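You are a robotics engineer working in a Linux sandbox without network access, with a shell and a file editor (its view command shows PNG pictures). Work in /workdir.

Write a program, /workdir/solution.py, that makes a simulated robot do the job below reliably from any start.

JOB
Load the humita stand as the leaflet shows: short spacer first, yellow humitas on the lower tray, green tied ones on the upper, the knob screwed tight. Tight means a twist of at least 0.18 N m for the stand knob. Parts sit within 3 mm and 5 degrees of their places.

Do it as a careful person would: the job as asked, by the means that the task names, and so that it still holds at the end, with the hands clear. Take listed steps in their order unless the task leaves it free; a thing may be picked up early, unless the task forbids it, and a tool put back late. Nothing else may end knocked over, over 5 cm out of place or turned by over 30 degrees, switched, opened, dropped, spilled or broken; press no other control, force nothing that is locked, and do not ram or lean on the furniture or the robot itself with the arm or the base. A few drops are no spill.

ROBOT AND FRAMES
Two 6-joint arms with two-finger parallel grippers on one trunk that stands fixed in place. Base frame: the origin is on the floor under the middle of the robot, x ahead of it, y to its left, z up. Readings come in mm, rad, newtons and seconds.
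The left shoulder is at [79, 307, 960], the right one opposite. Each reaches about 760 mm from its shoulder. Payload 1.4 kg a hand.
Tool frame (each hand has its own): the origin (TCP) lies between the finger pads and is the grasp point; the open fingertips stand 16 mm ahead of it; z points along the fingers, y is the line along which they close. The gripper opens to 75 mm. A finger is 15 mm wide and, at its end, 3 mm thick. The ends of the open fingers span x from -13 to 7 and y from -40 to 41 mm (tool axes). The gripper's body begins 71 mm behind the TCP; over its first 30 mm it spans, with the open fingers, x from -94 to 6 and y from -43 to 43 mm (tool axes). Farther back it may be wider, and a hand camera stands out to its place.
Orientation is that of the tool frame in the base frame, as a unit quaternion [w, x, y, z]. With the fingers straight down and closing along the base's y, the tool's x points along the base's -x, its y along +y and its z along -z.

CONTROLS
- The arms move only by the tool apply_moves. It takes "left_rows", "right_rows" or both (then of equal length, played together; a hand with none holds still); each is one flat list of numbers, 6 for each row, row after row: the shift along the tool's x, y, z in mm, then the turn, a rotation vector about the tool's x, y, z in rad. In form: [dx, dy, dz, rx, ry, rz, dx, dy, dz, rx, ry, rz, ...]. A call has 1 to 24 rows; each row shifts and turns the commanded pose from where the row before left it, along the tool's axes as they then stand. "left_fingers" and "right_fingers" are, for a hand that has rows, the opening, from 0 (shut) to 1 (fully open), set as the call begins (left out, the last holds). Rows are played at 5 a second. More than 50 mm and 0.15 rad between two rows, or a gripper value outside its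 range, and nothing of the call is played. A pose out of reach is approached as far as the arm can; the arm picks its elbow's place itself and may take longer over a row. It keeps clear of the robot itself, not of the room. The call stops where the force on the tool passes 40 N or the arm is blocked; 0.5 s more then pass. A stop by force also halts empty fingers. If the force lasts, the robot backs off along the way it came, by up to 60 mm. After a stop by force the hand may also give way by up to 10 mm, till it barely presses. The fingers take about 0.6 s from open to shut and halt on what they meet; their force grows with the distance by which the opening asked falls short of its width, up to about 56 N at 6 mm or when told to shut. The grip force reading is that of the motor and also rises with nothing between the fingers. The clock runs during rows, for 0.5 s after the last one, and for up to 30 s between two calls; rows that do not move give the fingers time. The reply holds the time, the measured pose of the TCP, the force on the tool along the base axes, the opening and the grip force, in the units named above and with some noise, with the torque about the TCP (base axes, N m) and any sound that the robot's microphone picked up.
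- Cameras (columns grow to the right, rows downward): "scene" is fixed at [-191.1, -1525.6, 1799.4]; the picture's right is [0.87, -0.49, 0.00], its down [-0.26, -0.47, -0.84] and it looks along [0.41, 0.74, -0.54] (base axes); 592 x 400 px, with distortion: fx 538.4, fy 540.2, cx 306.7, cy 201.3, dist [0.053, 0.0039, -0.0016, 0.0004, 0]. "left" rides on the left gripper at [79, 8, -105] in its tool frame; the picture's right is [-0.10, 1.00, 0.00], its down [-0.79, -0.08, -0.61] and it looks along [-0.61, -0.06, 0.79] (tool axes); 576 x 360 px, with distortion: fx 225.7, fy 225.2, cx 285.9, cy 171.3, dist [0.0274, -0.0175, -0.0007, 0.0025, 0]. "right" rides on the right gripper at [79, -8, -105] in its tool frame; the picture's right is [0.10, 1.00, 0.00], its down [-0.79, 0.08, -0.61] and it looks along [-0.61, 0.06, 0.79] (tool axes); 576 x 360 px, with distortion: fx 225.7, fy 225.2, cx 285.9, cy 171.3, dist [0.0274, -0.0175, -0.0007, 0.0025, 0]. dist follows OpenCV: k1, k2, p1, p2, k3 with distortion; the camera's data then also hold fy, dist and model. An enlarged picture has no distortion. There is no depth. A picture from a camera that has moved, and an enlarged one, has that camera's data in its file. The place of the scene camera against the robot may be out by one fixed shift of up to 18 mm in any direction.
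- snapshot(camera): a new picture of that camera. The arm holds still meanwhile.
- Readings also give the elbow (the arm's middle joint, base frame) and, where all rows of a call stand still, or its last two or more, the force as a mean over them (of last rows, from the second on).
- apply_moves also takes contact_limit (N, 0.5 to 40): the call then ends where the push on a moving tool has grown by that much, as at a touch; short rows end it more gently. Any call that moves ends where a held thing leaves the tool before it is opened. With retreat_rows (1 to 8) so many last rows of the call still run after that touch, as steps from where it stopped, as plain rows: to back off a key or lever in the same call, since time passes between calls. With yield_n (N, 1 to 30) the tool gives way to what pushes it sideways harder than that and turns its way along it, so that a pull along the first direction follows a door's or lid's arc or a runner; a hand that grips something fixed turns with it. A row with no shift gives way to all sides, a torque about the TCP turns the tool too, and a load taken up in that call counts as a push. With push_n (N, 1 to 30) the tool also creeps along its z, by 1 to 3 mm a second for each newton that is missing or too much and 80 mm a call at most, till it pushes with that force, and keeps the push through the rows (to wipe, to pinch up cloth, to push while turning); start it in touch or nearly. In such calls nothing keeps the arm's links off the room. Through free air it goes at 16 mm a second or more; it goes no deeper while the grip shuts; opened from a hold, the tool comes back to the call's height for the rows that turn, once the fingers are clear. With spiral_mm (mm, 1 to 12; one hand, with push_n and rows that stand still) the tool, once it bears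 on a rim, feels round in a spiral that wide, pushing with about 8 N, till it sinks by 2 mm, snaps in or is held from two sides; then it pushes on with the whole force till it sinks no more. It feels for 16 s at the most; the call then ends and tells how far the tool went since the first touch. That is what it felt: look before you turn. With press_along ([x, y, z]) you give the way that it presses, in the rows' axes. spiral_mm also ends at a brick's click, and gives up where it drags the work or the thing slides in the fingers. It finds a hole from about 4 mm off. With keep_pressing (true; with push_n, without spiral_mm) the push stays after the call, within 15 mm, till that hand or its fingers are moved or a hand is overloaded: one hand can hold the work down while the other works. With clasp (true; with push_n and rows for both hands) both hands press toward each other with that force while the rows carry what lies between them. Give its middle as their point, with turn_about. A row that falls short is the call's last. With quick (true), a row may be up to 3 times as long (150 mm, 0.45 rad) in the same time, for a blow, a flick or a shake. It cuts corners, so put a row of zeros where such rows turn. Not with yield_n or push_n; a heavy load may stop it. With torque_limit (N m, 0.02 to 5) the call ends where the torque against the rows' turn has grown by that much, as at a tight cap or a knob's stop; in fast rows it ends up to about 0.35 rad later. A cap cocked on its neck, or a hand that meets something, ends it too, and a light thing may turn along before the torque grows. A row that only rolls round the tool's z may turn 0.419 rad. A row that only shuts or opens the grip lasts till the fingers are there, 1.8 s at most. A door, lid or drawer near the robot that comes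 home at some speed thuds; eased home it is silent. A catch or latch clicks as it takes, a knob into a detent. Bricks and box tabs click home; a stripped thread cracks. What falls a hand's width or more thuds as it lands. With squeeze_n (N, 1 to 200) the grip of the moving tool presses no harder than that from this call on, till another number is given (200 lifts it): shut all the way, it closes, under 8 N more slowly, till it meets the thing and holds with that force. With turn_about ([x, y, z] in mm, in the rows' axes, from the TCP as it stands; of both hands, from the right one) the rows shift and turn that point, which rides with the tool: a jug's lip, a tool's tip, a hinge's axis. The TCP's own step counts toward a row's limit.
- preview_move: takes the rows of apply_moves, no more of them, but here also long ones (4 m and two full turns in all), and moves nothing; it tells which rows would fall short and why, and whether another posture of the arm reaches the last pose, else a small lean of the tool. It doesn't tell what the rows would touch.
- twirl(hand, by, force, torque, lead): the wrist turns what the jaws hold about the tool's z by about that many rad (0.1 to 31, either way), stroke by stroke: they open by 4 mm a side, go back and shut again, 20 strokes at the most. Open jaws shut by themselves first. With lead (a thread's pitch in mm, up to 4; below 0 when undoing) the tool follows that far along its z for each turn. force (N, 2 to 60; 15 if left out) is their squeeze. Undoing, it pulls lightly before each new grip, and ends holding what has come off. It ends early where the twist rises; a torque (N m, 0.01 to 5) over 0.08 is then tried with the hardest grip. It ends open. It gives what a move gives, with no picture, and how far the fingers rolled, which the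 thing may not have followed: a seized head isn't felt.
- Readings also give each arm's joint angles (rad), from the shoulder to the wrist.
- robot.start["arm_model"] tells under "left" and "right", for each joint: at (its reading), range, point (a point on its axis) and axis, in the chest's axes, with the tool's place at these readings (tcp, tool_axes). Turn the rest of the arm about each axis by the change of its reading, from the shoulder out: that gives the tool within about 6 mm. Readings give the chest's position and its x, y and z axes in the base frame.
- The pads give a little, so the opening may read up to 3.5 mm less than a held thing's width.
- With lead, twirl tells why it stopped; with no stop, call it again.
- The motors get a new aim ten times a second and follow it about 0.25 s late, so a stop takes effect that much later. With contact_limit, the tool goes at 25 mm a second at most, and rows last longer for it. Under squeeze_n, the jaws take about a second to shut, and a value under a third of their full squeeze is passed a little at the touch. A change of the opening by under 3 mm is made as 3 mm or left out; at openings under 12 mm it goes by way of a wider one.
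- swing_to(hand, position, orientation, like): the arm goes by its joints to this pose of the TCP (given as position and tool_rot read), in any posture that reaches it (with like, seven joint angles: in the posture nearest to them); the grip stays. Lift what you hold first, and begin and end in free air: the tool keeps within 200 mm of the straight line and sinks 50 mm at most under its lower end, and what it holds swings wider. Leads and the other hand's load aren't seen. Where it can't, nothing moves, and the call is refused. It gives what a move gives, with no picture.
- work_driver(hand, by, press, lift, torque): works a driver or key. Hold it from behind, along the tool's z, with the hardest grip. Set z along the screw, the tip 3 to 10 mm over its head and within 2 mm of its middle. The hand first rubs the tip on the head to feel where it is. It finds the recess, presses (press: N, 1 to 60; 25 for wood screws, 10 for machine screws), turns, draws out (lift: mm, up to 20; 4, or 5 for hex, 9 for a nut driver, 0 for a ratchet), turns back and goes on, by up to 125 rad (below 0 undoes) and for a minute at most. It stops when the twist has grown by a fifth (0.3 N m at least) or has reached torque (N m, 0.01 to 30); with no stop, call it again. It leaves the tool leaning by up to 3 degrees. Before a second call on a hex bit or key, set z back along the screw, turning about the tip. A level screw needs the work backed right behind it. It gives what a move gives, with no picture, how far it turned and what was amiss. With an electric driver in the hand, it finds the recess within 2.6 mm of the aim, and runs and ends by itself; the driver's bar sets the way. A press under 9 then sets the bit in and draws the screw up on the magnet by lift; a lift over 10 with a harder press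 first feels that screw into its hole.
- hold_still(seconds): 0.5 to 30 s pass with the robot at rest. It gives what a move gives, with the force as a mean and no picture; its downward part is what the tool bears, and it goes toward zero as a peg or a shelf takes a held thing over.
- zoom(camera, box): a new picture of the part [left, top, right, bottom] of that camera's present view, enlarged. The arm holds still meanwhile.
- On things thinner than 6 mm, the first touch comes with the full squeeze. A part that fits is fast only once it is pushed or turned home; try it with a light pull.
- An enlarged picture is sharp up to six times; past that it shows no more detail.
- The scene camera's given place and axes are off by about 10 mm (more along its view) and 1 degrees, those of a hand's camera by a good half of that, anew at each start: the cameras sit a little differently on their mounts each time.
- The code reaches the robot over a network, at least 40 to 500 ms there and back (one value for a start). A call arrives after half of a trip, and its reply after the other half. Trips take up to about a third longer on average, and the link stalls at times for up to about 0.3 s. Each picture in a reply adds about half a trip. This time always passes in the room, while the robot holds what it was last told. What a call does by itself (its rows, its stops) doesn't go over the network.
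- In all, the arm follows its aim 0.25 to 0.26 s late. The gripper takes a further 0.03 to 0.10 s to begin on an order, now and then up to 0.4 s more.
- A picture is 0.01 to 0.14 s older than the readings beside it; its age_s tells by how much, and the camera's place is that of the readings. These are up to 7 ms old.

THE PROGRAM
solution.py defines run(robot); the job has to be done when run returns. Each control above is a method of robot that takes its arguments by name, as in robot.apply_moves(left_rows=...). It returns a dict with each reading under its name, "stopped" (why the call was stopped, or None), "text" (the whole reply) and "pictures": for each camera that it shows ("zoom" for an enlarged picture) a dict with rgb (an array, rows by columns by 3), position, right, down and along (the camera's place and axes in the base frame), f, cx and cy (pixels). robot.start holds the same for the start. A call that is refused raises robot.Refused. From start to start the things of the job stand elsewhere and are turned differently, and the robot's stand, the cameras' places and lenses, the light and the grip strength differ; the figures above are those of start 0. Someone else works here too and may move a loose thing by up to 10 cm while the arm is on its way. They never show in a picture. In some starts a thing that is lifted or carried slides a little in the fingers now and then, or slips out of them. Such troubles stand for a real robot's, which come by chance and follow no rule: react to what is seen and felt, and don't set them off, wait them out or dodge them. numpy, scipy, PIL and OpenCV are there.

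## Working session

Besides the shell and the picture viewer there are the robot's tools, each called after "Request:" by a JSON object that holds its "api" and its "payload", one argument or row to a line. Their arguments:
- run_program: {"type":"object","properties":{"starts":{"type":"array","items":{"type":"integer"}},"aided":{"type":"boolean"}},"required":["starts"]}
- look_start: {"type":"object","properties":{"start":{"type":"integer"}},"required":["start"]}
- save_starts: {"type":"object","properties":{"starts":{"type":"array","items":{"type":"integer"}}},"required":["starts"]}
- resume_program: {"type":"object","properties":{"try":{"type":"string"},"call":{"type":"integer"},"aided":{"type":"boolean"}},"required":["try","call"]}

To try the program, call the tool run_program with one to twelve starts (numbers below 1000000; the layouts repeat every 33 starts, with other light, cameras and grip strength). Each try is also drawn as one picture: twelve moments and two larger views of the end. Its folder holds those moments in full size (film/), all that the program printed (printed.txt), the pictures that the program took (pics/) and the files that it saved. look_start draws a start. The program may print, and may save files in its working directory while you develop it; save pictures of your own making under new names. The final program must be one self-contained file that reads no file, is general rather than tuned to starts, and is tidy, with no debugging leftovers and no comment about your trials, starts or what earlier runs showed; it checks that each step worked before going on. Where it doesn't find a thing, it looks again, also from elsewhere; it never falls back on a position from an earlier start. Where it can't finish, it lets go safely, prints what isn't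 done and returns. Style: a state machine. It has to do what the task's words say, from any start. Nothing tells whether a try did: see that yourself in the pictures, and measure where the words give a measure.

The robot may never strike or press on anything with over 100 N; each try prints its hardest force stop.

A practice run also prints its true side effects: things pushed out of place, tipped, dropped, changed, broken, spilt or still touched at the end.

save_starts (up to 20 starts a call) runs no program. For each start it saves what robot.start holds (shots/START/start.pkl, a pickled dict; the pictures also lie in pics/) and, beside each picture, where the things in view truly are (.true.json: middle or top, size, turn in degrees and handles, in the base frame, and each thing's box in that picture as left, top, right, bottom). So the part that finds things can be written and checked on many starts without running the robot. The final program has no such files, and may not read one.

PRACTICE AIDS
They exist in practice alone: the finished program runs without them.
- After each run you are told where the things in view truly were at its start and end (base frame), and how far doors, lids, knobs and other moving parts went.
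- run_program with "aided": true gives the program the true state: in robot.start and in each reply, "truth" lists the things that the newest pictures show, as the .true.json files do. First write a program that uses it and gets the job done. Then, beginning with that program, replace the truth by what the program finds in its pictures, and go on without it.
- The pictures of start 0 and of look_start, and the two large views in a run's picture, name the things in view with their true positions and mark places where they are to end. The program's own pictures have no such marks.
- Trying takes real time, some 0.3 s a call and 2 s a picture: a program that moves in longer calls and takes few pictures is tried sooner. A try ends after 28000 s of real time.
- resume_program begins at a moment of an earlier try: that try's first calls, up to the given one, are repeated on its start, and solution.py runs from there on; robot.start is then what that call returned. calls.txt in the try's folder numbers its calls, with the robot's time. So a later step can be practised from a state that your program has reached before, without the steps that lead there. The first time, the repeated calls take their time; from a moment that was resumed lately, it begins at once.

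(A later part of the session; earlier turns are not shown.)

Request:
{"api": "run_program", "payload": {
  "starts": [129,130,131,132,133,134,135,136,137,138,139,140]
}}

```text
start 129: the program ran to its end; ended at 1416 s after 932 calls; force stops 0; side effects: none; picture: runs/039_start129/film.png
truly, at the start (base frame, mm): steamer stand foot middle [699.0, -61.0, 813.0], turned 36.0 degrees; short spacer middle [552.0, -15.0, 751.0], turned 166.0 degrees; steamer tray middle [667.0, 232.0, 755.0], turned -94.0 degrees; cheese humita middle [419.0, -61.0, 752.0], turned -162.0 degrees; cheese humita middle [540.0, 424.0, 752.0], turned 149.0 degrees; cheese humita middle [398.0, 76.0, 756.0], turned 89.0 degrees; cheese humita middle [433.0, 252.0, 758.0], turned -97.0 degrees; long spacer middle [408.0, -140.0, 758.0], turned -19.0 degrees; steamer tray middle [679.0, -329.0, 755.0], turned -5.0 degrees; sweet humita middle [478.0, -221.0, 758.0], turned -80.0 degrees; sweet humita middle [468.0, -327.0, 758.0], turned -5.0 degrees; sweet humita middle [468.0, -423.0, 758.0], turned -176.0 degrees; sweet humita middle [436.0, -540.0, 756.0], turned -165.0 degrees; stand knob middle [519.0, -108.0, 756.0], turned 45.0 degrees; cheese humita board middle [462.0, 145.0, 743.0], turned -90.0 degrees; sweet humita board middle [468.0, -366.0, 743.0], turned -91.0 degrees
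truly, at the end (base frame, mm): steamer stand foot middle [699.0, -61.0, 813.0], turned 36.0 degrees; short spacer middle [552.0, -15.0, 751.0], turned 166.0 degrees; steamer tray middle [667.0, 232.0, 755.0], turned -94.0 degrees; cheese humita middle [419.0, -61.0, 752.0], turned -162.0 degrees; cheese humita middle [540.0, 424.0, 752.0], turned 149.0 degrees; cheese humita middle [398.0, 76.0, 756.0], turned 89.0 degrees; cheese humita middle [433.0, 252.0, 758.0], turned -97.0 degrees; long spacer middle [408.0, -140.0, 758.0], turned -19.0 degrees; steamer tray middle [679.0, -329.0, 755.0], turned -5.0 degrees; sweet humita middle [511.0, -273.0, 769.0], turned -105.0 degrees; sweet humita middle [468.0, -328.0, 758.0], turned -5.0 degrees; sweet humita middle [468.0, -423.0, 758.0], turned -176.0 degrees; sweet humita middle [436.0, -540.0, 756.0], turned -165.0 degrees; stand knob middle [519.0, -108.0, 756.0], turned 45.0 degrees; sweet humita board middle [468.0, -366.0, 743.0], turned -91.0 degrees
Trouble: the green humita is not in the hand
Trouble: cannot find: green humita
Trouble: cannot find: green humita
Trouble: cannot find: green humita
Trouble: cannot find: green humita
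Trouble: cannot find: green humita
Trouble: cannot find: green humita
Trouble: cannot find: green humita
Trouble: cannot find: green humita
Trouble: cannot find: green humita
Trouble: cannot find: green humita
Trouble: cannot find: green humita
Trouble: cannot find: green humita
Trouble: cannot find: green humita
Trouble: cannot find: green humita
Not done: short spacer, tray, yellow humita, long spacer, tray, green humita, knob, tightening the knob

start 130: the program ran to its end; ended at 1616 s after 909 calls; force stops 0; side effects: none; picture: runs/039_start130/film.png
truly, at the start (base frame, mm): steamer stand foot middle [522.0, 62.0, 813.0], turned 175.0 degrees; short spacer middle [677.0, 98.0, 751.0], turned -32.0 degrees; steamer tray middle [574.0, 304.0, 755.0], turned -104.0 degrees; cheese humita middle [366.0, 14.0, 752.0], turned -112.0 degrees; cheese humita middle [420.0, 505.0, 752.0], turned -169.0 degrees; cheese humita middle [362.0, 284.0, 758.0], turned 2.0 degrees; cheese humita middle [362.0, 362.0, 758.0], turned -2.0 degrees; long spacer middle [689.0, 24.0, 758.0], turned -115.0 degrees; steamer tray middle [582.0, -288.0, 755.0], turned -84.0 degrees; sweet humita middle [398.0, -94.0, 758.0], turned -11.0 degrees; sweet humita middle [376.0, -203.0, 758.0], turned -3.0 degrees; sweet humita middle [378.0, -281.0, 758.0], turned 3.0 degrees; sweet humita middle [483.0, -474.0, 752.0], turned -166.0 degrees; stand knob middle [552.0, -101.0, 756.0], turned 0.0 degrees; cheese humita board middle [362.0, 245.0, 743.0], turned -90.0 degrees; sweet humita board middle [377.0, -242.0, 743.0], turned -89.0 degrees
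truly, at the end (base frame, mm): steamer stand foot middle [436.0, -12.0, 813.0], turned 175.0 degrees; short spacer middle [436.0, -12.0, 765.0], turned 8.0 degrees; steamer tray middle [435.0, -12.0, 857.0], turned -95.0 degrees; cheese humita middle [362.0, -4.0, 791.0], turned -96.0 degrees; cheese humita middle [427.0, -86.0, 791.0], turned 174.0 degrees; cheese humita middle [508.0, -20.0, 791.0], turned -96.0 degrees; cheese humita middle [442.0, 62.0, 791.0], turned -6.0 degrees; long spacer middle [436.0, -12.0, 824.0], turned -116.0 degrees; steamer tray middle [435.0, -12.0, 791.0], turned -96.0 degrees; sweet humita middle [444.0, 62.0, 857.0], turned -5.0 degrees; sweet humita middle [430.0, -86.0, 857.0], turned -5.0 degrees; sweet humita middle [509.0, -19.0, 857.0], turned 85.0 degrees; sweet humita middle [362.0, -4.0, 857.0], turned -95.0 degrees; stand knob middle [436.0, -12.0, 888.0], turned 120.0 degrees; cheese humita board middle [362.0, 245.0, 743.0], turned -90.0 degrees; sweet humita board middle [377.0, -242.0, 743.0], turned -89.0 degrees
Trouble: the long spacer sticks on the rod
Trouble: the long spacer sticks on the rod

start 131: the program ran to its end; ended at 1487 s after 767 calls; force stops 0; side effects: none; picture: runs/039_start131/film.png
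truly, at the start (base frame, mm): steamer stand foot middle [500.0, -35.0, 813.0], turned -92.0 degrees; short spacer middle [653.0, -32.0, 751.0], turned 42.0 degrees; steamer tray middle [529.0, 220.0, 755.0], turned -175.0 degrees; cheese humita middle [293.0, 122.0, 758.0], turned -1.0 degrees; cheese humita middle [298.0, 200.0, 758.0], turned -8.0 degrees; cheese humita middle [326.0, 313.0, 758.0], turned 40.0 degrees; cheese humita middle [296.0, 422.0, 756.0], turned 156.0 degrees; long spacer middle [255.0, -62.0, 758.0], turned 34.0 degrees; steamer tray middle [527.0, -368.0, 755.0], turned -78.0 degrees; sweet humita middle [508.0, -183.0, 752.0], turned -8.0 degrees; sweet humita middle [263.0, -336.0, 758.0], turned -84.0 degrees; sweet humita middle [299.0, -146.0, 758.0], turned -166.0 degrees; sweet humita middle [268.0, -457.0, 757.0], turned -165.0 degrees; stand knob middle [384.0, 17.0, 756.0], turned -34.0 degrees; cheese humita board middle [300.0, 239.0, 743.0], turned -94.0 degrees; sweet humita board middle [314.0, -288.0, 743.0], turned -91.0 degrees
truly, at the end (base frame, mm): steamer stand foot middle [410.0, -5.0, 813.0], turned -90.0 degrees; steamer tray middle [409.0, -5.0, 791.0], turned 179.0 degrees; cheese humita middle [335.0, -7.0, 791.0], turned -91.0 degrees; cheese humita middle [409.0, 69.0, 791.0], turned -1.0 degrees; cheese humita middle [484.0, -5.0, 791.0], turned -91.0 degrees; cheese humita middle [409.0, -80.0, 791.0], turned 177.0 degrees; long spacer middle [411.0, -5.0, 824.0], turned 5.0 degrees; steamer tray middle [409.0, -5.0, 857.0], turned -1.0 degrees; sweet humita middle [484.0, -6.0, 857.0], turned 90.0 degrees; sweet humita middle [335.0, -5.0, 857.0], turned 89.0 degrees; sweet humita middle [410.0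, 70.0, 857.0], turned 0.0 degrees; sweet humita middle [409.0, -78.0, 857.0], turned -179.0 degrees; stand knob middle [410.0, -5.0, 888.0], turned 23.0 degrees; sweet humita board middle [314.0, -288.0, 743.0], turned -91.0 degrees; cheese humita board middle [300.0, 239.0, 743.0], turned -94.0 degrees

start 132: the program ran to its end; ended at 1706 s after 842 calls; force stops 0; side effects: none; picture: runs/039_start132/film.png
truly, at the start (base frame, mm): steamer stand foot middle [722.0, -109.0, 813.0], turned 55.0 degrees; short spacer middle [568.0, -55.0, 751.0], turned 159.0 degrees; steamer tray middle [693.0, 148.0, 755.0], turned -177.0 degrees; cheese humita middle [470.0, -10.0, 758.0], turned 1.0 degrees; cheese humita middle [473.0, 68.0, 758.0], turned -6.0 degrees; cheese humita middle [476.0, 146.0, 758.0], turned 0.0 degrees; cheese humita middle [432.0, 259.0, 758.0], turned -63.0 degrees; long spacer middle [562.0, -199.0, 758.0], turned -172.0 degrees; steamer tray middle [697.0, -520.0, 755.0], turned 5.0 degrees; sweet humita middle [561.0, -280.0, 756.0], turned 4.0 degrees; sweet humita middle [427.0, -145.0, 752.0], turned -138.0 degrees; sweet humita middle [485.0, -436.0, 758.0], turned 10.0 degrees; sweet humita middle [468.0, -582.0, 757.0], turned -85.0 degrees; stand knob middle [577.0, -127.0, 756.0], turned -70.0 degrees; sweet humita board middle [480.0, -398.0, 743.0], turned -82.0 degrees; cheese humita board middle [474.0, 107.0, 743.0], turned -92.0 degrees
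truly, at the end (base frame, mm): steamer stand foot middle [596.0, -284.0, 813.0], turned -43.0 degrees; short spacer middle [596.0, -283.0, 765.0], turned 151.0 degrees; steamer tray middle [596.0, -284.0, 857.0], turned 137.0 degrees; cheese humita middle [650.0, -335.0, 791.0], turned 46.0 degrees; cheese humita middle [647.0, -228.0, 791.0], turned -43.0 degrees; cheese humita middle [544.0, -337.0, 791.0], turned -43.0 degrees; cheese humita middle [542.0, -233.0, 791.0], turned 47.0 degrees; long spacer middle [596.0, -283.0, 824.0], turned 175.0 degrees; steamer tray middle [596.0, -284.0, 791.0], turned 47.0 degrees; sweet humita middle [541.0, -232.0, 857.0], turned 48.0 degrees; sweet humita middle [650.0, -332.0, 857.0], turned -133.0 degrees; sweet humita middle [646.0, -229.0, 857.0], turned -42.0 degrees; sweet humita middle [546.0, -338.0, 857.0], turned -43.0 degrees; stand knob middle [596.0, -284.0, 888.0], turned 22.0 degrees; sweet humita board middle [480.0, -398.0, 743.0], turned -82.0 degrees

start 133: the program ran to its end; ended at 1559 s after 847 calls; force stops 0; side effects: none; picture: runs/039_start133/film.png
truly, at the start (base frame, mm): steamer stand foot middle [636.0, 22.0, 813.0], turned -95.0 degrees; short spacer middle [453.0, 82.0, 751.0], turned 162.0 degrees; steamer tray middle [566.0, 255.0, 755.0], turned -90.0 degrees; cheese humita middle [372.0, -38.0, 752.0], turned -25.0 degrees; cheese humita middle [364.0, 72.0, 758.0], turned 154.0 degrees; cheese humita middle [492.0, -3.0, 752.0], turned -20.0 degrees; cheese humita middle [345.0, 307.0, 758.0], turned 0.0 degrees; long spacer middle [534.0, -207.0, 758.0], turned 97.0 degrees; steamer tray middle [586.0, -363.0, 755.0], turned -88.0 degrees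; sweet humita middle [437.0, -567.0, 752.0], turned 130.0 degrees; sweet humita middle [354.0, -235.0, 758.0], turned 2.0 degrees; sweet humita middle [362.0, -312.0, 758.0], turned 8.0 degrees; sweet humita middle [371.0, -390.0, 758.0], turned 4.0 degrees; stand knob middle [492.0, -115.0, 756.0], turned 38.0 degrees; sweet humita board middle [358.0, -274.0, 743.0], turned -84.0 degrees; cheese humita board middle [349.0, 190.0, 743.0], turned -88.0 degrees
truly, at the end (base frame, mm): steamer stand foot middle [506.0, -63.0, 813.0], turned -103.0 degrees; short spacer middle [507.0, -63.0, 765.0], turned 149.0 degrees; steamer tray middle [506.0, -63.0, 791.0], turned -103.0 degrees; cheese humita middle [578.0, -80.0, 791.0], turned -103.0 degrees; cheese humita middle [486.0, -136.0, 791.0], turned 167.0 degrees; cheese humita middle [433.0, -44.0, 791.0], turned -103.0 degrees; cheese humita middle [522.0, 10.0, 791.0], turned -13.0 degrees; steamer tray middle [506.0, -63.0, 857.0], turned -11.0 degrees; sweet humita middle [578.0, -77.0, 857.0], turned -102.0 degrees; sweet humita middle [520.0, 11.0, 857.0], turned -11.0 degrees; sweet humita middle [492.0, -136.0, 857.0], turned -11.0 degrees; sweet humita middle [433.0, -47.0, 857.0], turned 79.0 degrees; stand knob middle [506.0, -63.0, 888.0], turned 88.0 degrees; sweet humita board middle [358.0, -274.0, 743.0], turned -84.0 degrees; cheese humita board middle [349.0, 190.0, 743.0], turned -88.0 degrees
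Trouble: the green humita is not in the hand

start 134: the program ran to its end; ended at 1654 s after 878 calls; force stops 0; side effects: none; picture: runs/039_start134/film.png
truly, at the start (base frame, mm): steamer stand foot middle [565.0, 66.0, 813.0], turned 171.0 degrees; short spacer middle [447.0, 116.0, 751.0], turned -148.0 degrees; steamer tray middle [568.0, 306.0, 755.0], turned -80.0 degrees; cheese humita middle [331.0, -140.0, 758.0], turned -56.0 degrees; cheese humita middle [340.0, 236.0, 758.0], turned 27.0 degrees; cheese humita middle [344.0, 341.0, 758.0], turned -24.0 degrees; cheese humita middle [370.0, 473.0, 752.0], turned -64.0 degrees; long spacer middle [621.0, -91.0, 758.0], turned -65.0 degrees; steamer tray middle [591.0, -331.0, 755.0], turned -87.0 degrees; sweet humita middle [500.0, -115.0, 752.0], turned -96.0 degrees; sweet humita middle [323.0, 2.0, 752.0], turned 107.0 degrees; sweet humita middle [365.0, -265.0, 758.0], turned 4.0 degrees; sweet humita middle [338.0, -386.0, 758.0], turned -47.0 degrees; stand knob middle [398.0, 3.0, 756.0], turned 147.0 degrees; cheese humita board middle [362.0, 245.0, 743.0], turned -90.0 degrees; sweet humita board middle [363.0, -226.0, 743.0], turned -88.0 degrees
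truly, at the end (base frame, mm): steamer stand foot middle [505.0, 107.0, 813.0], turned -162.0 degrees; short spacer middle [506.0, 108.0, 765.0], turned -165.0 degrees; steamer tray middle [505.0, 107.0, 791.0], turned -71.0 degrees; cheese humita middle [575.0, 133.0, 791.0], turned -71.0 degrees; cheese humita middle [526.0, 36.0, 792.0], turned 19.0 degrees; cheese humita middle [481.0, 178.0, 791.0], turned 18.0 degrees; cheese humita middle [432.0, 84.0, 792.0], turned 108.0 degrees; steamer tray middle [505.0, 107.0, 857.0], turned -72.0 degrees; sweet humita middle [484.0, 176.0, 857.0], turned -162.0 degrees; sweet humita middle [578.0, 129.0, 857.0], turned 108.0 degrees; sweet humita middle [529.0, 36.0, 857.0], turned 18.0 degrees; sweet humita middle [435.0, 85.0, 857.0], turned 108.0 degrees; stand knob middle [505.0, 108.0, 888.0], turned 161.0 degrees; cheese humita board middle [362.0, 245.0, 743.0], turned -90.0 degrees; sweet humita board middle [363.0, -226.0, 743.0], turned -88.0 degrees
Trouble: the yellow humita is not in the hand
Trouble: the green humita is not in the hand

start 135: the program ran to its end; ended at 3029 s after 1934 calls; force stops 0; side effects: none; picture: runs/039_start135/film.png
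truly, at the start (base frame, mm): steamer stand foot middle [614.0, -54.0, 813.0], turned -162.0 degrees; short spacer middle [456.0, -36.0, 751.0], turned -15.0 degrees; steamer tray middle [647.0, 299.0, 755.0], turned 95.0 degrees; cheese humita middle [379.0, 56.0, 758.0], turned -145.0 degrees; cheese humita middle [407.0, 183.0, 758.0], turned -2.0 degrees; cheese humita middle [403.0, 261.0, 758.0], turned 4.0 degrees; cheese humita middle [418.0, 365.0, 758.0], turned 54.0 degrees; long spacer middle [544.0, 139.0, 758.0], turned 78.0 degrees; steamer tray middle [639.0, -428.0, 755.0], turned 99.0 degrees; sweet humita middle [397.0, -140.0, 758.0], turned 8.0 degrees; sweet humita middle [342.0, -331.0, 754.0], turned 94.0 degrees; sweet humita middle [424.0, -314.0, 758.0], turned 115.0 degrees; sweet humita middle [413.0, -457.0, 756.0], turned 106.0 degrees; stand knob middle [535.0, -243.0, 756.0], turned -168.0 degrees; sweet humita board middle [407.0, -256.0, 743.0], turned -85.0 degrees; cheese humita board middle [405.0, 222.0, 743.0], turned -88.0 degrees
truly, at the end (base frame, mm): steamer stand foot middle [522.0, -92.0, 813.0], turned 162.0 degrees; short spacer middle [522.0, -93.0, 765.0], turned -17.0 degrees; steamer tray middle [522.0, -92.0, 791.0], turned 73.0 degrees; cheese humita middle [591.0, -115.0, 791.0], turned -106.0 degrees; cheese humita middle [543.0, -21.0, 791.0], turned -17.0 degrees; cheese humita middle [499.0, -162.0, 791.0], turned -17.0 degrees; cheese humita middle [451.0, -70.0, 791.0], turned -108.0 degrees; long spacer middle [522.0, -92.0, 824.0], turned 46.0 degrees; steamer tray middle [522.0, -92.0, 857.0], turned 162.0 degrees; sweet humita middle [594.0, -115.0, 857.0], turned 72.0 degrees; sweet humita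 middle [451.0, -69.0, 857.0], turned -107.0 degrees; sweet humita middle [500.0, -163.0, 857.0], turned 162.0 degrees; sweet humita middle [545.0, -22.0, 857.0], turned 162.0 degrees; stand knob middle [578.0, -170.0, 756.0], turned -169.0 degrees; sweet humita board middle [408.0, -256.0, 743.0], turned -85.0 degrees; cheese humita board middle [405.0, 222.0, 743.0], turned -88.0 degrees
Trouble: the knob is not where it was
Trouble: cannot find: knob
Trouble: cannot find: knob
Trouble: cannot find: knob
Trouble: cannot find: knob
Trouble: cannot find: knob
Trouble: cannot find: knob
Trouble: cannot find: knob
Trouble: cannot find: knob
Trouble: cannot find: knob
Trouble: cannot find: knob
Trouble: cannot find: knob
Trouble: cannot find: knob
Trouble: cannot find: knob
Trouble: cannot find: knob
Not done: knob, tightening the knob

start 136: the program ran to its end; ended at 1803 s after 1210 calls; force stops 0; side effects: none; picture: runs/039_start136/film.png
truly, at the start (base frame, mm): steamer stand foot middle [641.0, -61.0, 813.0], turned 178.0 degrees; short spacer middle [689.0, 75.0, 751.0], turned 138.0 degrees; steamer tray middle [676.0, 265.0, 755.0], turned -93.0 degrees; cheese humita middle [420.0, 235.0, 758.0], turned 178.0 degrees; cheese humita middle [481.0, -24.0, 756.0], turned 89.0 degrees; cheese humita middle [422.0, 147.0, 758.0], turned 23.0 degrees; cheese humita middle [422.0, 312.0, 758.0], turned -178.0 degrees; long spacer middle [532.0, -87.0, 758.0], turned 96.0 degrees; steamer tray middle [673.0, -352.0, 755.0], turned -94.0 degrees; sweet humita middle [429.0, -156.0, 758.0], turned -166.0 degrees; sweet humita middle [454.0, -255.0, 758.0], turned -8.0 degrees; sweet humita middle [449.0, -333.0, 758.0], turned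 -2.0 degrees; sweet humita middle [453.0, -419.0, 758.0], turned 75.0 degrees; stand knob middle [766.0, 86.0, 756.0], turned 44.0 degrees; sweet humita board middle [451.0, -294.0, 743.0], turned -94.0 degrees; cheese humita board middle [463.0, 176.0, 743.0], turned -87.0 degrees
truly, at the end (base frame, mm): steamer stand foot middle [533.0, -59.0, 813.0], turned 168.0 degrees; short spacer middle [533.0, -60.0, 765.0], turned 123.0 degrees; steamer tray middle [533.0, -59.0, 791.0], turned -102.0 degrees; cheese humita middle [460.0, -44.0, 791.0], turned 78.0 degrees; cheese humita middle [517.0, -132.0, 791.0], turned -11.0 degrees; cheese humita middle [604.0, -76.0, 791.0], turned 78.0 degrees; cheese humita middle [549.0, 11.0, 791.0], turned 168.0 degrees; long spacer middle [531.0, -59.0, 824.0], turned 101.0 degrees; steamer tray middle [532.0, -60.0, 857.0], turned -102.0 degrees; sweet humita middle [548.0, 13.0, 857.0], turned 168.0 degrees; sweet humita middle [605.0, -74.0, 857.0], turned 78.0 degrees; sweet humita middle [459.0, -45.0, 857.0], turned 78.0 degrees; sweet humita middle [517.0, -132.0, 857.0], turned 168.0 degrees; stand knob middle [709.0, -41.0, 755.0], turned -138.0 degrees; sweet humita board middle [451.0, -294.0, 743.0], turned -94.0 degrees; cheese humita board middle [463.0, 176.0, 743.0], turned -87.0 degrees
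Trouble: the short spacer sticks on the rod
Trouble: no way to move the knob
Trouble: no way to move the knob
Trouble: no way to move the knob
Trouble: no way to move the knob
Trouble: no way to move the knob
Trouble: no way to move the knob
Trouble: no way to move the knob
Trouble: no way to move the knob
Trouble: no way to move the knob
Trouble: no way to move the knob
Trouble: no way to move the knob
Trouble: no way to move the knob
Trouble: no way to move the knob
Trouble: no way to move the knob
Not done: knob, tightening the knob

start 137: the program ran to its end; ended at 1617 s after 873 calls; force stops 0; side effects: none; picture: runs/039_start137/film.png
truly, at the start (base frame, mm): steamer stand foot middle [718.0, -111.0, 813.0], turned 50.0 degrees; short spacer middle [586.0, -113.0, 751.0], turned -147.0 degrees; steamer tray middle [669.0, 163.0, 755.0], turned -89.0 degrees; cheese humita middle [466.0, 223.0, 758.0], turned -2.0 degrees; cheese humita middle [460.0, 144.0, 758.0], turned -6.0 degrees; cheese humita middle [490.0, 315.0, 758.0], turned -104.0 degrees; cheese humita middle [403.0, 304.0, 757.0], turned 76.0 degrees; long spacer middle [464.0, -39.0, 758.0], turned 58.0 degrees; steamer tray middle [686.0, -428.0, 755.0], turned -95.0 degrees; sweet humita middle [396.0, -105.0, 752.0], turned -87.0 degrees; sweet humita middle [478.0, -299.0, 758.0], turned -8.0 degrees; sweet humita middle [473.0, -377.0, 758.0], turned -2.0 degrees; sweet humita middle [488.0, -472.0, 758.0], turned -118.0 degrees; stand knob middle [538.0, -59.0, 756.0], turned 9.0 degrees; sweet humita board middle [475.0, -338.0, 743.0], turned -94.0 degrees; cheese humita board middle [461.0, 182.0, 743.0], turned -92.0 degrees
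truly, at the end (base frame, mm): steamer stand foot middle [443.0, -92.0, 813.0], turned 76.0 degrees; short spacer middle [443.0, -91.0, 765.0], turned -131.0 degrees; steamer tray middle [443.0, -91.0, 791.0], turned -104.0 degrees; cheese humita middle [460.0, -20.0, 791.0], turned -15.0 degrees; cheese humita middle [516.0, -110.0, 791.0], turned 77.0 degrees; cheese humita middle [423.0, -163.0, 791.0], turned 165.0 degrees; cheese humita middle [371.0, -73.0, 791.0], turned -104.0 degrees; long spacer middle [443.0, -92.0, 824.0], turned 63.0 degrees; steamer tray middle [443.0, -92.0, 857.0], turned -15.0 degrees; sweet humita middle [461.0, -21.0, 857.0], turned 166.0 degrees; sweet humita middle [424.0, -165.0, 857.0], turned -14.0 degrees; sweet humita middle [515.0, -111.0, 857.0], turned 75.0 degrees; sweet humita middle [371.0, -73.0, 857.0], turned -105.0 degrees; stand knob middle [443.0, -92.0, 888.0], turned 27.0 degrees; sweet humita board middle [475.0, -338.0, 743.0], turned -94.0 degrees; cheese humita board middle [461.0, 183.0, 743.0], turned -92.0 degrees

start 138: the program ran to its end; ended at 1623 s after 872 calls; force stops 0; side effects: none; picture: runs/039_start138/film.png
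truly, at the start (base frame, mm): steamer stand foot middle [623.0, 19.0, 813.0], turned 115.0 degrees; short spacer middle [695.0, -117.0, 751.0], turned -55.0 degrees; steamer tray middle [626.0, 290.0, 755.0], turned -92.0 degrees; cheese humita middle [357.0, 59.0, 756.0], turned 97.0 degrees; cheese humita middle [417.0, 175.0, 758.0], turned -30.0 degrees; cheese humita middle [419.0, 284.0, 758.0], turned 2.0 degrees; cheese humita middle [427.0, 455.0, 752.0], turned -176.0 degrees; long spacer middle [592.0, -108.0, 758.0], turned -16.0 degrees; steamer tray middle [617.0, -321.0, 755.0], turned -97.0 degrees; sweet humita middle [426.0, -129.0, 758.0], turned 177.0 degrees; sweet humita middle [405.0, -211.0, 758.0], turned -4.0 degrees; sweet humita middle [405.0, -289.0, 758.0], turned 2.0 degrees; sweet humita middle [376.0, -417.0, 758.0], turned -110.0 degrees; stand knob middle [437.0, 40.0, 756.0], turned -29.0 degrees; cheese humita board middle [419.0, 245.0, 743.0], turned -90.0 degrees; sweet humita board middle [405.0, -250.0, 743.0], turned -90.0 degrees
truly, at the end (base frame, mm): steamer stand foot middle [544.0, -91.0, 813.0], turned 71.0 degrees; steamer tray middle [544.0, -91.0, 857.0], turned -109.0 degrees; cheese humita middle [615.0, -118.0, 791.0], turned 71.0 degrees; cheese humita middle [518.0, -161.0, 791.0], turned -20.0 degrees; cheese humita middle [569.0, -22.0, 791.0], turned -21.0 degrees; cheese humita middle [473.0, -65.0, 791.0], turned 70.0 degrees; long spacer middle [543.0, -92.0, 824.0], turned -8.0 degrees; steamer tray middle [544.0, -91.0, 791.0], turned -110.0 degrees; sweet humita middle [520.0, -162.0, 857.0], turned 161.0 degrees; sweet humita middle [568.0, -21.0, 857.0], turned -19.0 degrees; sweet humita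 middle [615.0, -116.0, 857.0], turned 71.0 degrees; sweet humita middle [474.0, -67.0, 857.0], turned 71.0 degrees; stand knob middle [544.0, -91.0, 888.0], turned 61.0 degrees; sweet humita board middle [405.0, -250.0, 743.0], turned -90.0 degrees; cheese humita board middle [419.0, 245.0, 743.0], turned -90.0 degrees

start 139: the program ran to its end; ended at 1728 s after 904 calls; force stops 0; side effects: none; picture: runs/039_start139/film.png
truly, at the start (base frame, mm): steamer stand foot middle [713.0, 62.0, 813.0], turned 109.0 degrees; short spacer middle [456.0, 20.0, 751.0], turned 116.0 degrees; steamer tray middle [693.0, 318.0, 755.0], turned -94.0 degrees; cheese humita middle [459.0, 146.0, 758.0], turned 5.0 degrees; cheese humita middle [446.0, 261.0, 758.0], turned 98.0 degrees; cheese humita middle [565.0, 127.0, 752.0], turned -96.0 degrees; cheese humita middle [439.0, 406.0, 758.0], turned -137.0 degrees; long spacer middle [704.0, -212.0, 758.0], turned 42.0 degrees; steamer tray middle [666.0, -404.0, 755.0], turned -84.0 degrees; sweet humita middle [451.0, -95.0, 758.0], turned -59.0 degrees; sweet humita middle [453.0, -228.0, 758.0], turned 56.0 degrees; sweet humita middle [642.0, -84.0, 752.0], turned 158.0 degrees; sweet humita middle [443.0, -435.0, 756.0], turned -124.0 degrees; stand knob middle [564.0, 28.0, 756.0], turned -94.0 degrees; cheese humita board middle [456.0, 263.0, 743.0], turned -88.0 degrees; sweet humita board middle [453.0, -237.0, 743.0], turned -88.0 degrees
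truly, at the end (base frame, mm): steamer stand foot middle [447.0, 17.0, 813.0], turned 95.0 degrees; short spacer middle [448.0, 17.0, 765.0], turned 105.0 degrees; steamer tray middle [447.0, 17.0, 791.0], turned -85.0 degrees; cheese humita middle [520.0, 25.0, 791.0], turned -86.0 degrees; cheese humita middle [373.0, 12.0, 791.0], turned 95.0 degrees; cheese humita middle [452.0, -55.0, 791.0], turned 4.0 degrees; cheese humita middle [440.0, 92.0, 791.0], turned -175.0 degrees; steamer tray middle [447.0, 17.0, 857.0], turned 3.0 degrees; sweet humita middle [452.0, -56.0, 857.0], turned 3.0 degrees; sweet humita middle [521.0, 21.0, 857.0], turned 94.0 degrees; sweet humita middle [372.0, 15.0, 857.0], turned -87.0 degrees; sweet humita middle [444.0, 92.0, 857.0], turned -176.0 degrees; stand knob middle [447.0, 17.0, 888.0], turned -45.0 degrees; cheese humita board middle [456.0, 263.0, 743.0], turned -88.0 degrees; sweet humita board middle [453.0, -237.0, 743.0], turned -88.0 degrees
Trouble: the green humita is not where it was
Trouble: no way to move the green humita

start 140: the program ran to its end; ended at 1714 s after 899 calls; force stops 0; side effects: none; picture: runs/039_start140/film.png
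truly, at the start (base frame, mm): steamer stand foot middle [714.0, -121.0, 813.0], turned -136.0 degrees; short spacer middle [548.0, -201.0, 751.0], turned 100.0 degrees; steamer tray middle [674.0, 139.0, 755.0], turned -2.0 degrees; cheese humita middle [465.0, -60.0, 758.0], turned 4.0 degrees; cheese humita middle [464.0, 18.0, 758.0], turned -3.0 degrees; cheese humita middle [462.0, 96.0, 758.0], turned 3.0 degrees; cheese humita middle [457.0, 228.0, 756.0], turned -178.0 degrees; long spacer middle [578.0, -104.0, 758.0], turned 21.0 degrees; steamer tray middle [687.0, -455.0, 755.0], turned -101.0 degrees; sweet humita middle [469.0, -382.0, 758.0], turned -128.0 degrees; sweet humita middle [721.0, -269.0, 752.0], turned 4.0 degrees; sweet humita middle [555.0, -686.0, 752.0], turned -22.0 degrees; sweet humita middle [457.0, -505.0, 758.0], turned -3.0 degrees; stand knob middle [520.0, -143.0, 756.0], turned -69.0 degrees; sweet humita board middle [459.0, -388.0, 743.0], turned -91.0 degrees; cheese humita board middle [463.0, 57.0, 743.0], turned -89.0 degrees
truly, at the end (base frame, mm): steamer stand foot middle [593.0, -253.0, 813.0], turned -41.0 degrees; short spacer middle [594.0, -252.0, 765.0], turned 85.0 degrees; steamer tray middle [593.0, -253.0, 857.0], turned -40.0 degrees; cheese humita middle [643.0, -198.0, 791.0], turned -40.0 degrees; cheese humita middle [649.0, -301.0, 791.0], turned 49.0 degrees; cheese humita middle [538.0, -203.0, 791.0], turned 47.0 degrees; cheese humita middle [544.0, -310.0, 791.0], turned 140.0 degrees; long spacer middle [593.0, -253.0, 824.0], turned 41.0 degrees; steamer tray middle [594.0, -252.0, 791.0], turned -41.0 degrees; sweet humita middle [545.0, -310.0, 857.0], turned 140.0 degrees; sweet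 humita middle [643.0, -197.0, 857.0], turned -41.0 degrees; sweet humita middle [650.0, -299.0, 857.0], turned 50.0 degrees; sweet humita middle [536.0, -203.0, 857.0], turned 46.0 degrees; stand knob middle [593.0, -253.0, 888.0], turned -45.0 degrees; sweet humita board middle [459.0, -388.0, 743.0], turned -91.0 degrees
Trouble: the green humita is not in the hand
```

```bash
cd /workdir; cmp solution.py dev/final_039.py && echo same; for s in 129 135 136; do echo "## $s"; ls runs/039_start$s | tr '\n' ' '; ls runs/039_start$s/pics | wc -l; ls runs/039_start$s/pics | head -4; wc -l runs/039_start$s/calls.txt; done; cat dev/judge.py
```

```text
same
## 129
calls.txt film film.png pics printed.txt solution.py 1138
000_left.json
000_left.png
000_right.json
000_right.png
932 runs/039_start129/calls.txt
## 135
calls.txt film film.png pics printed.txt solution.py 2038
000_left.json
000_left.png
000_right.json
000_right.png
1934 runs/039_start135/calls.txt
## 136
calls.txt film film.png pics printed.txt solution.py 1064
000_left.json
000_left.png
000_right.json
000_right.png
1210 runs/039_start136/calls.txt
"""stdin: name | foot x y yaw | tray x y yaw | 4 humitas ... | tray | 4 humitas"""
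import sys,numpy as np
for l in sys.stdin:
    p=[x.strip() for x in l.split('|')]
    if len(p)<3: continue
    F=np.array(p[1].split(),float); out=[]
    for tr,hs in((p[2],p[3]),(p[4],p[5])):
        T=np.array(tr.split(),float); H=np.array([h.split() for h in hs.split(',')],float); r=[]
        for G in(T,F):
            a=np.radians(G[2]+90*np.arange(4)); P=G[:2]+74.5*np.c_[np.cos(a),np.sin(a)]
            d=np.linalg.norm(H[:,None,:2]-P,axis=2); r.append((d.min(1),np.abs((H[:,2]-G[2]+45)%90-45)))
        out.append('dyaw %2d tray %s/%.0f foot max %.1f/%.0f'%((T[2]-F[2]+45)%90-45,np.round(r[0][0],1).tolist(),r[0][1].max(),r[1][0].max(),r[1][1].max()))
    print(p[0],' | '.join(out))
```

View /workdir/runs/039_start129/film.png

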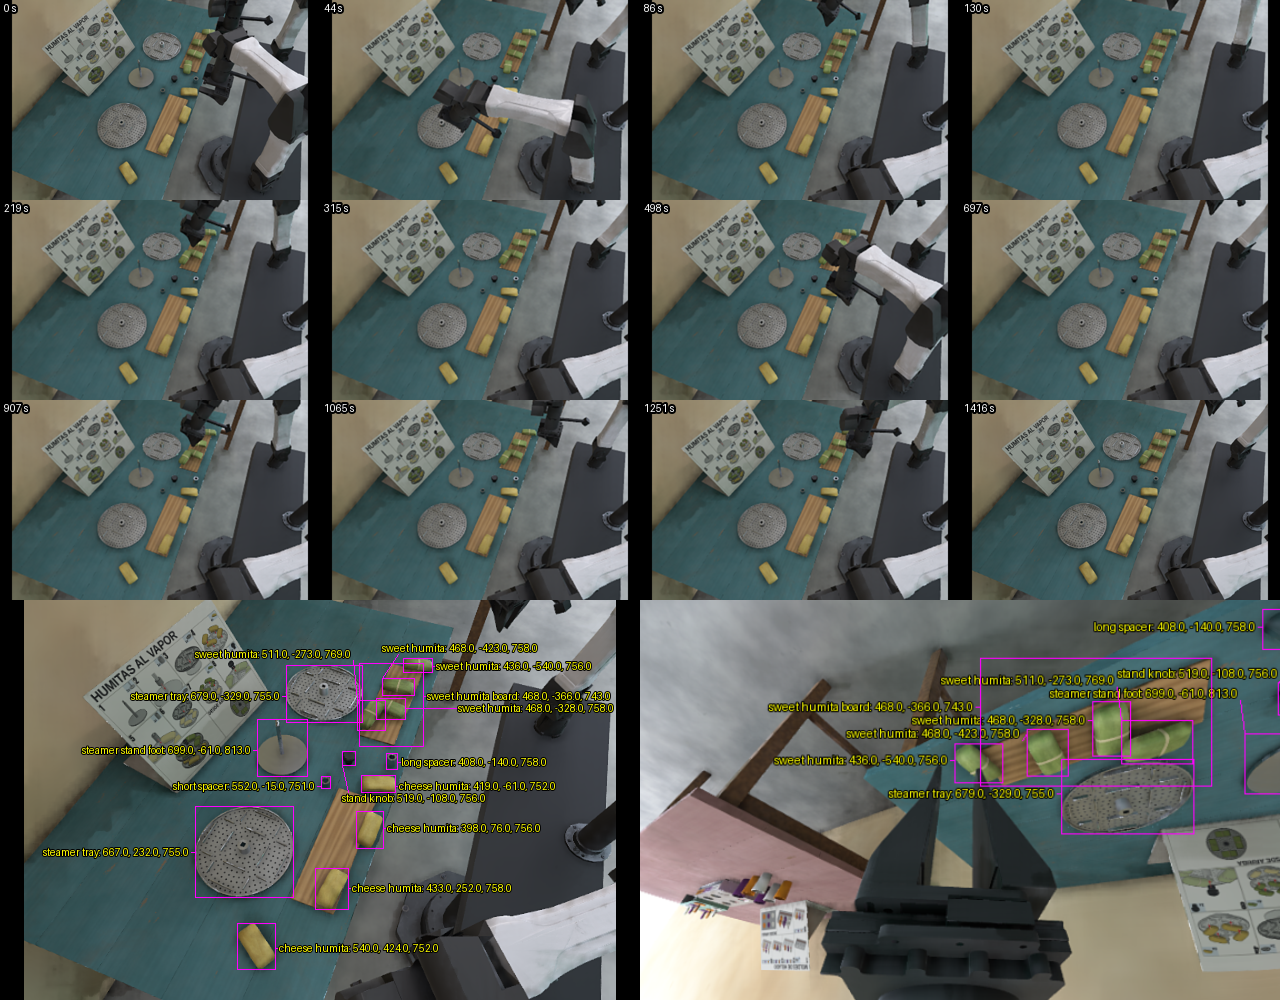

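View /workdir/runs/039_start135/film.png

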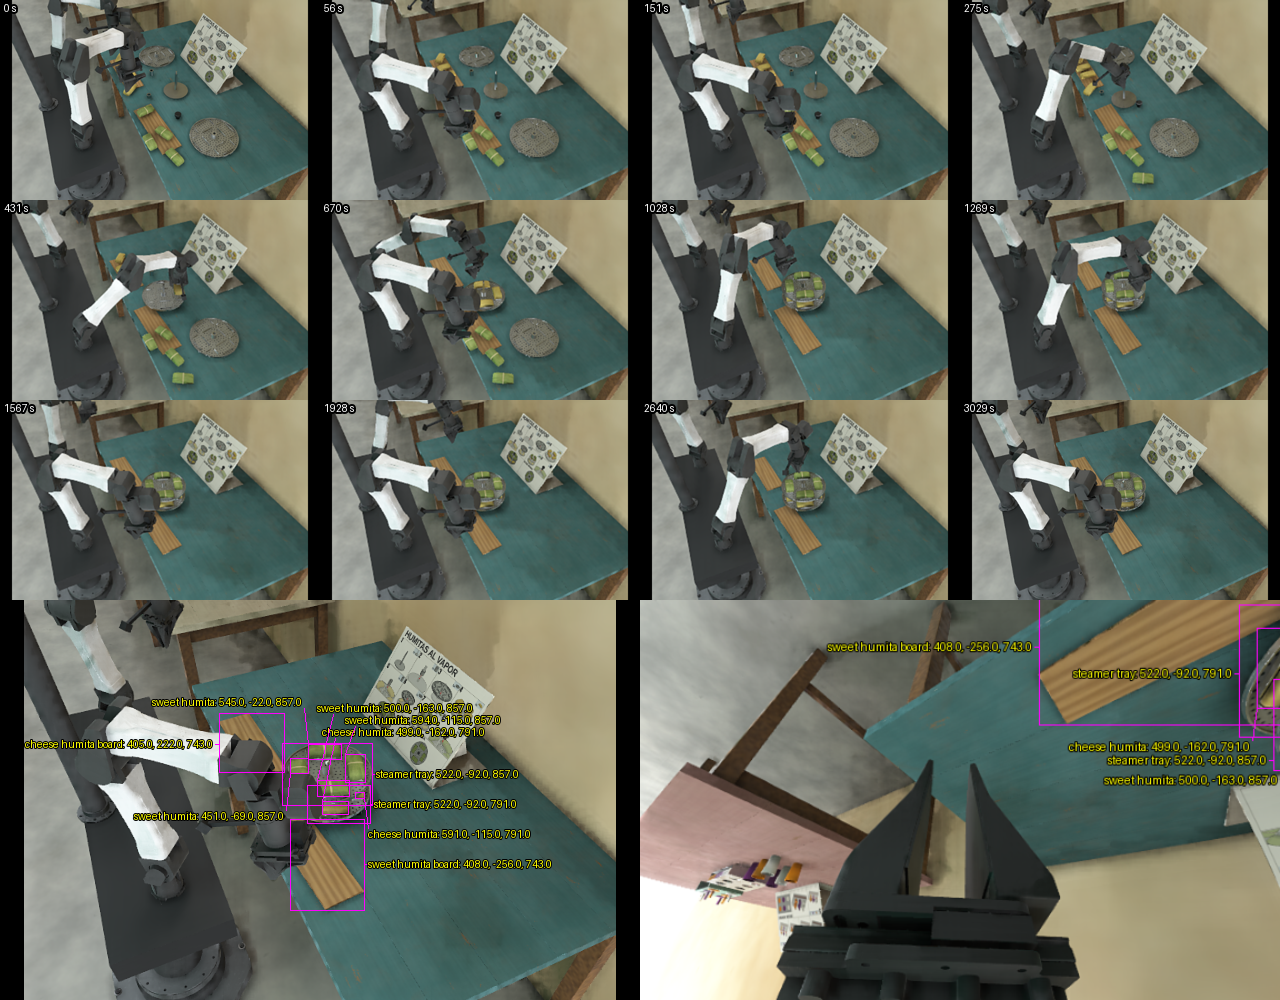

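View /workdir/runs/039_start136/film.png

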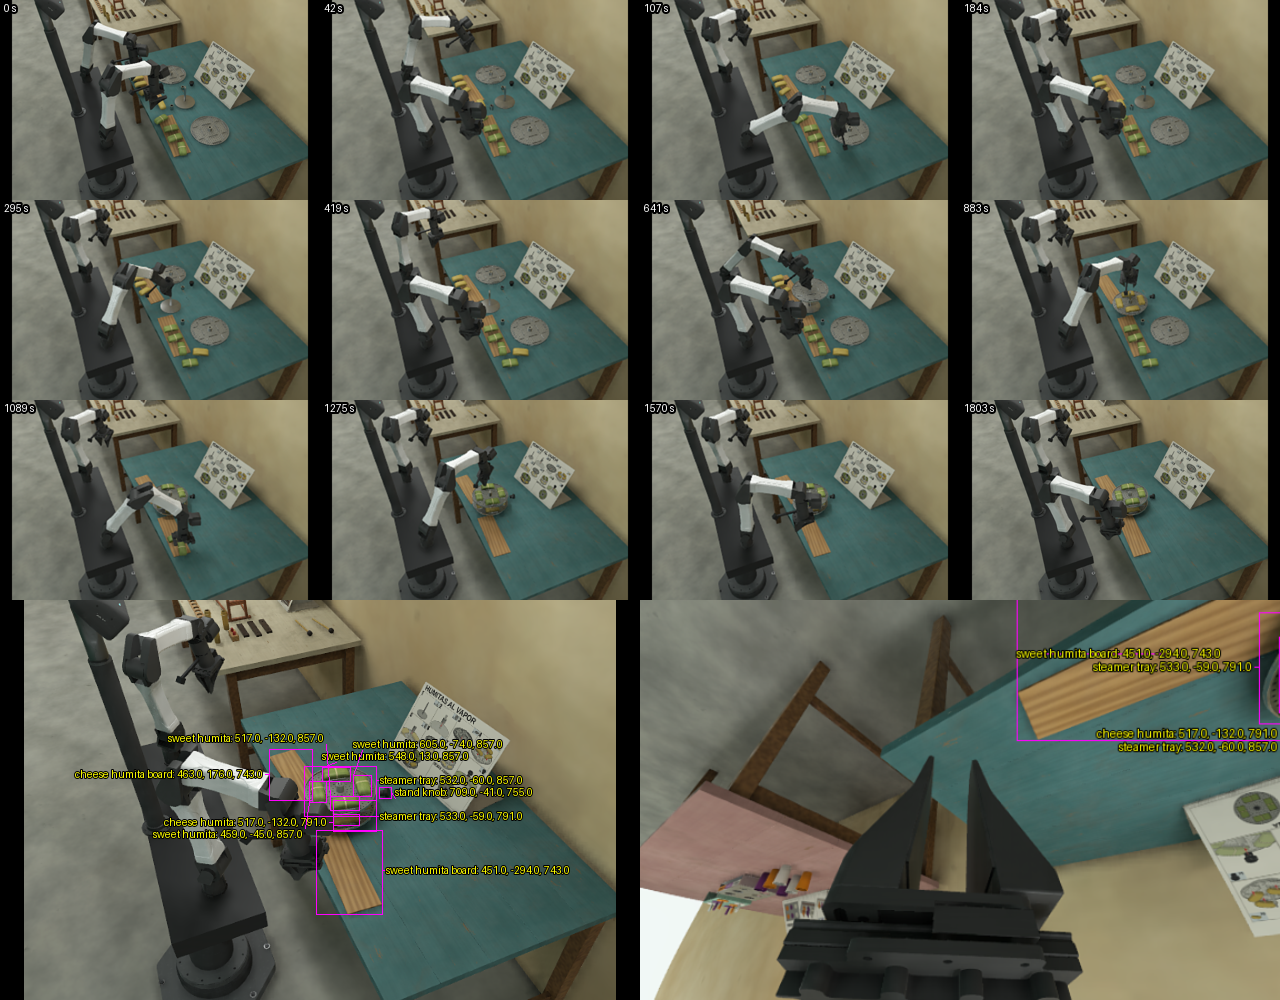

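```bash
cd /workdir; ls; ls runs | tail -20; wc -l src/*; cat dev/build.sh
```

```text
dev
pics
runs
shots
solution.py
src
start0
036_start125
036_start126
036_start127
036_start128
037_start111
038_start103
038_start112
038_start145
039_start129
039_start130
039_start131
039_start132
039_start133
039_start134
039_start135
039_start136
039_start137
039_start138
039_start139
039_start140
   151 src/p1_geometry.py
   286 src/p2_arm.py
   215 src/p3_views.py
   273 src/p4_world.py
   331 src/p5_seeing.py
   498 src/p6_planning.py
   362 src/p7_eyes.py
   366 src/p8_hands.py
   277 src/p9_job.py
  2759 total
#!/bin/bash
cd /workdir; cat src/p[1-9]* dev/harness.py > solution.py
if [ -f "$1" ]; then cat $1 >> solution.py; else echo "def run(robot): drive(robot${1:+,$1})" >> solution.py; fi
python -m py_compile solution.py && rm -rf __pycache__
```

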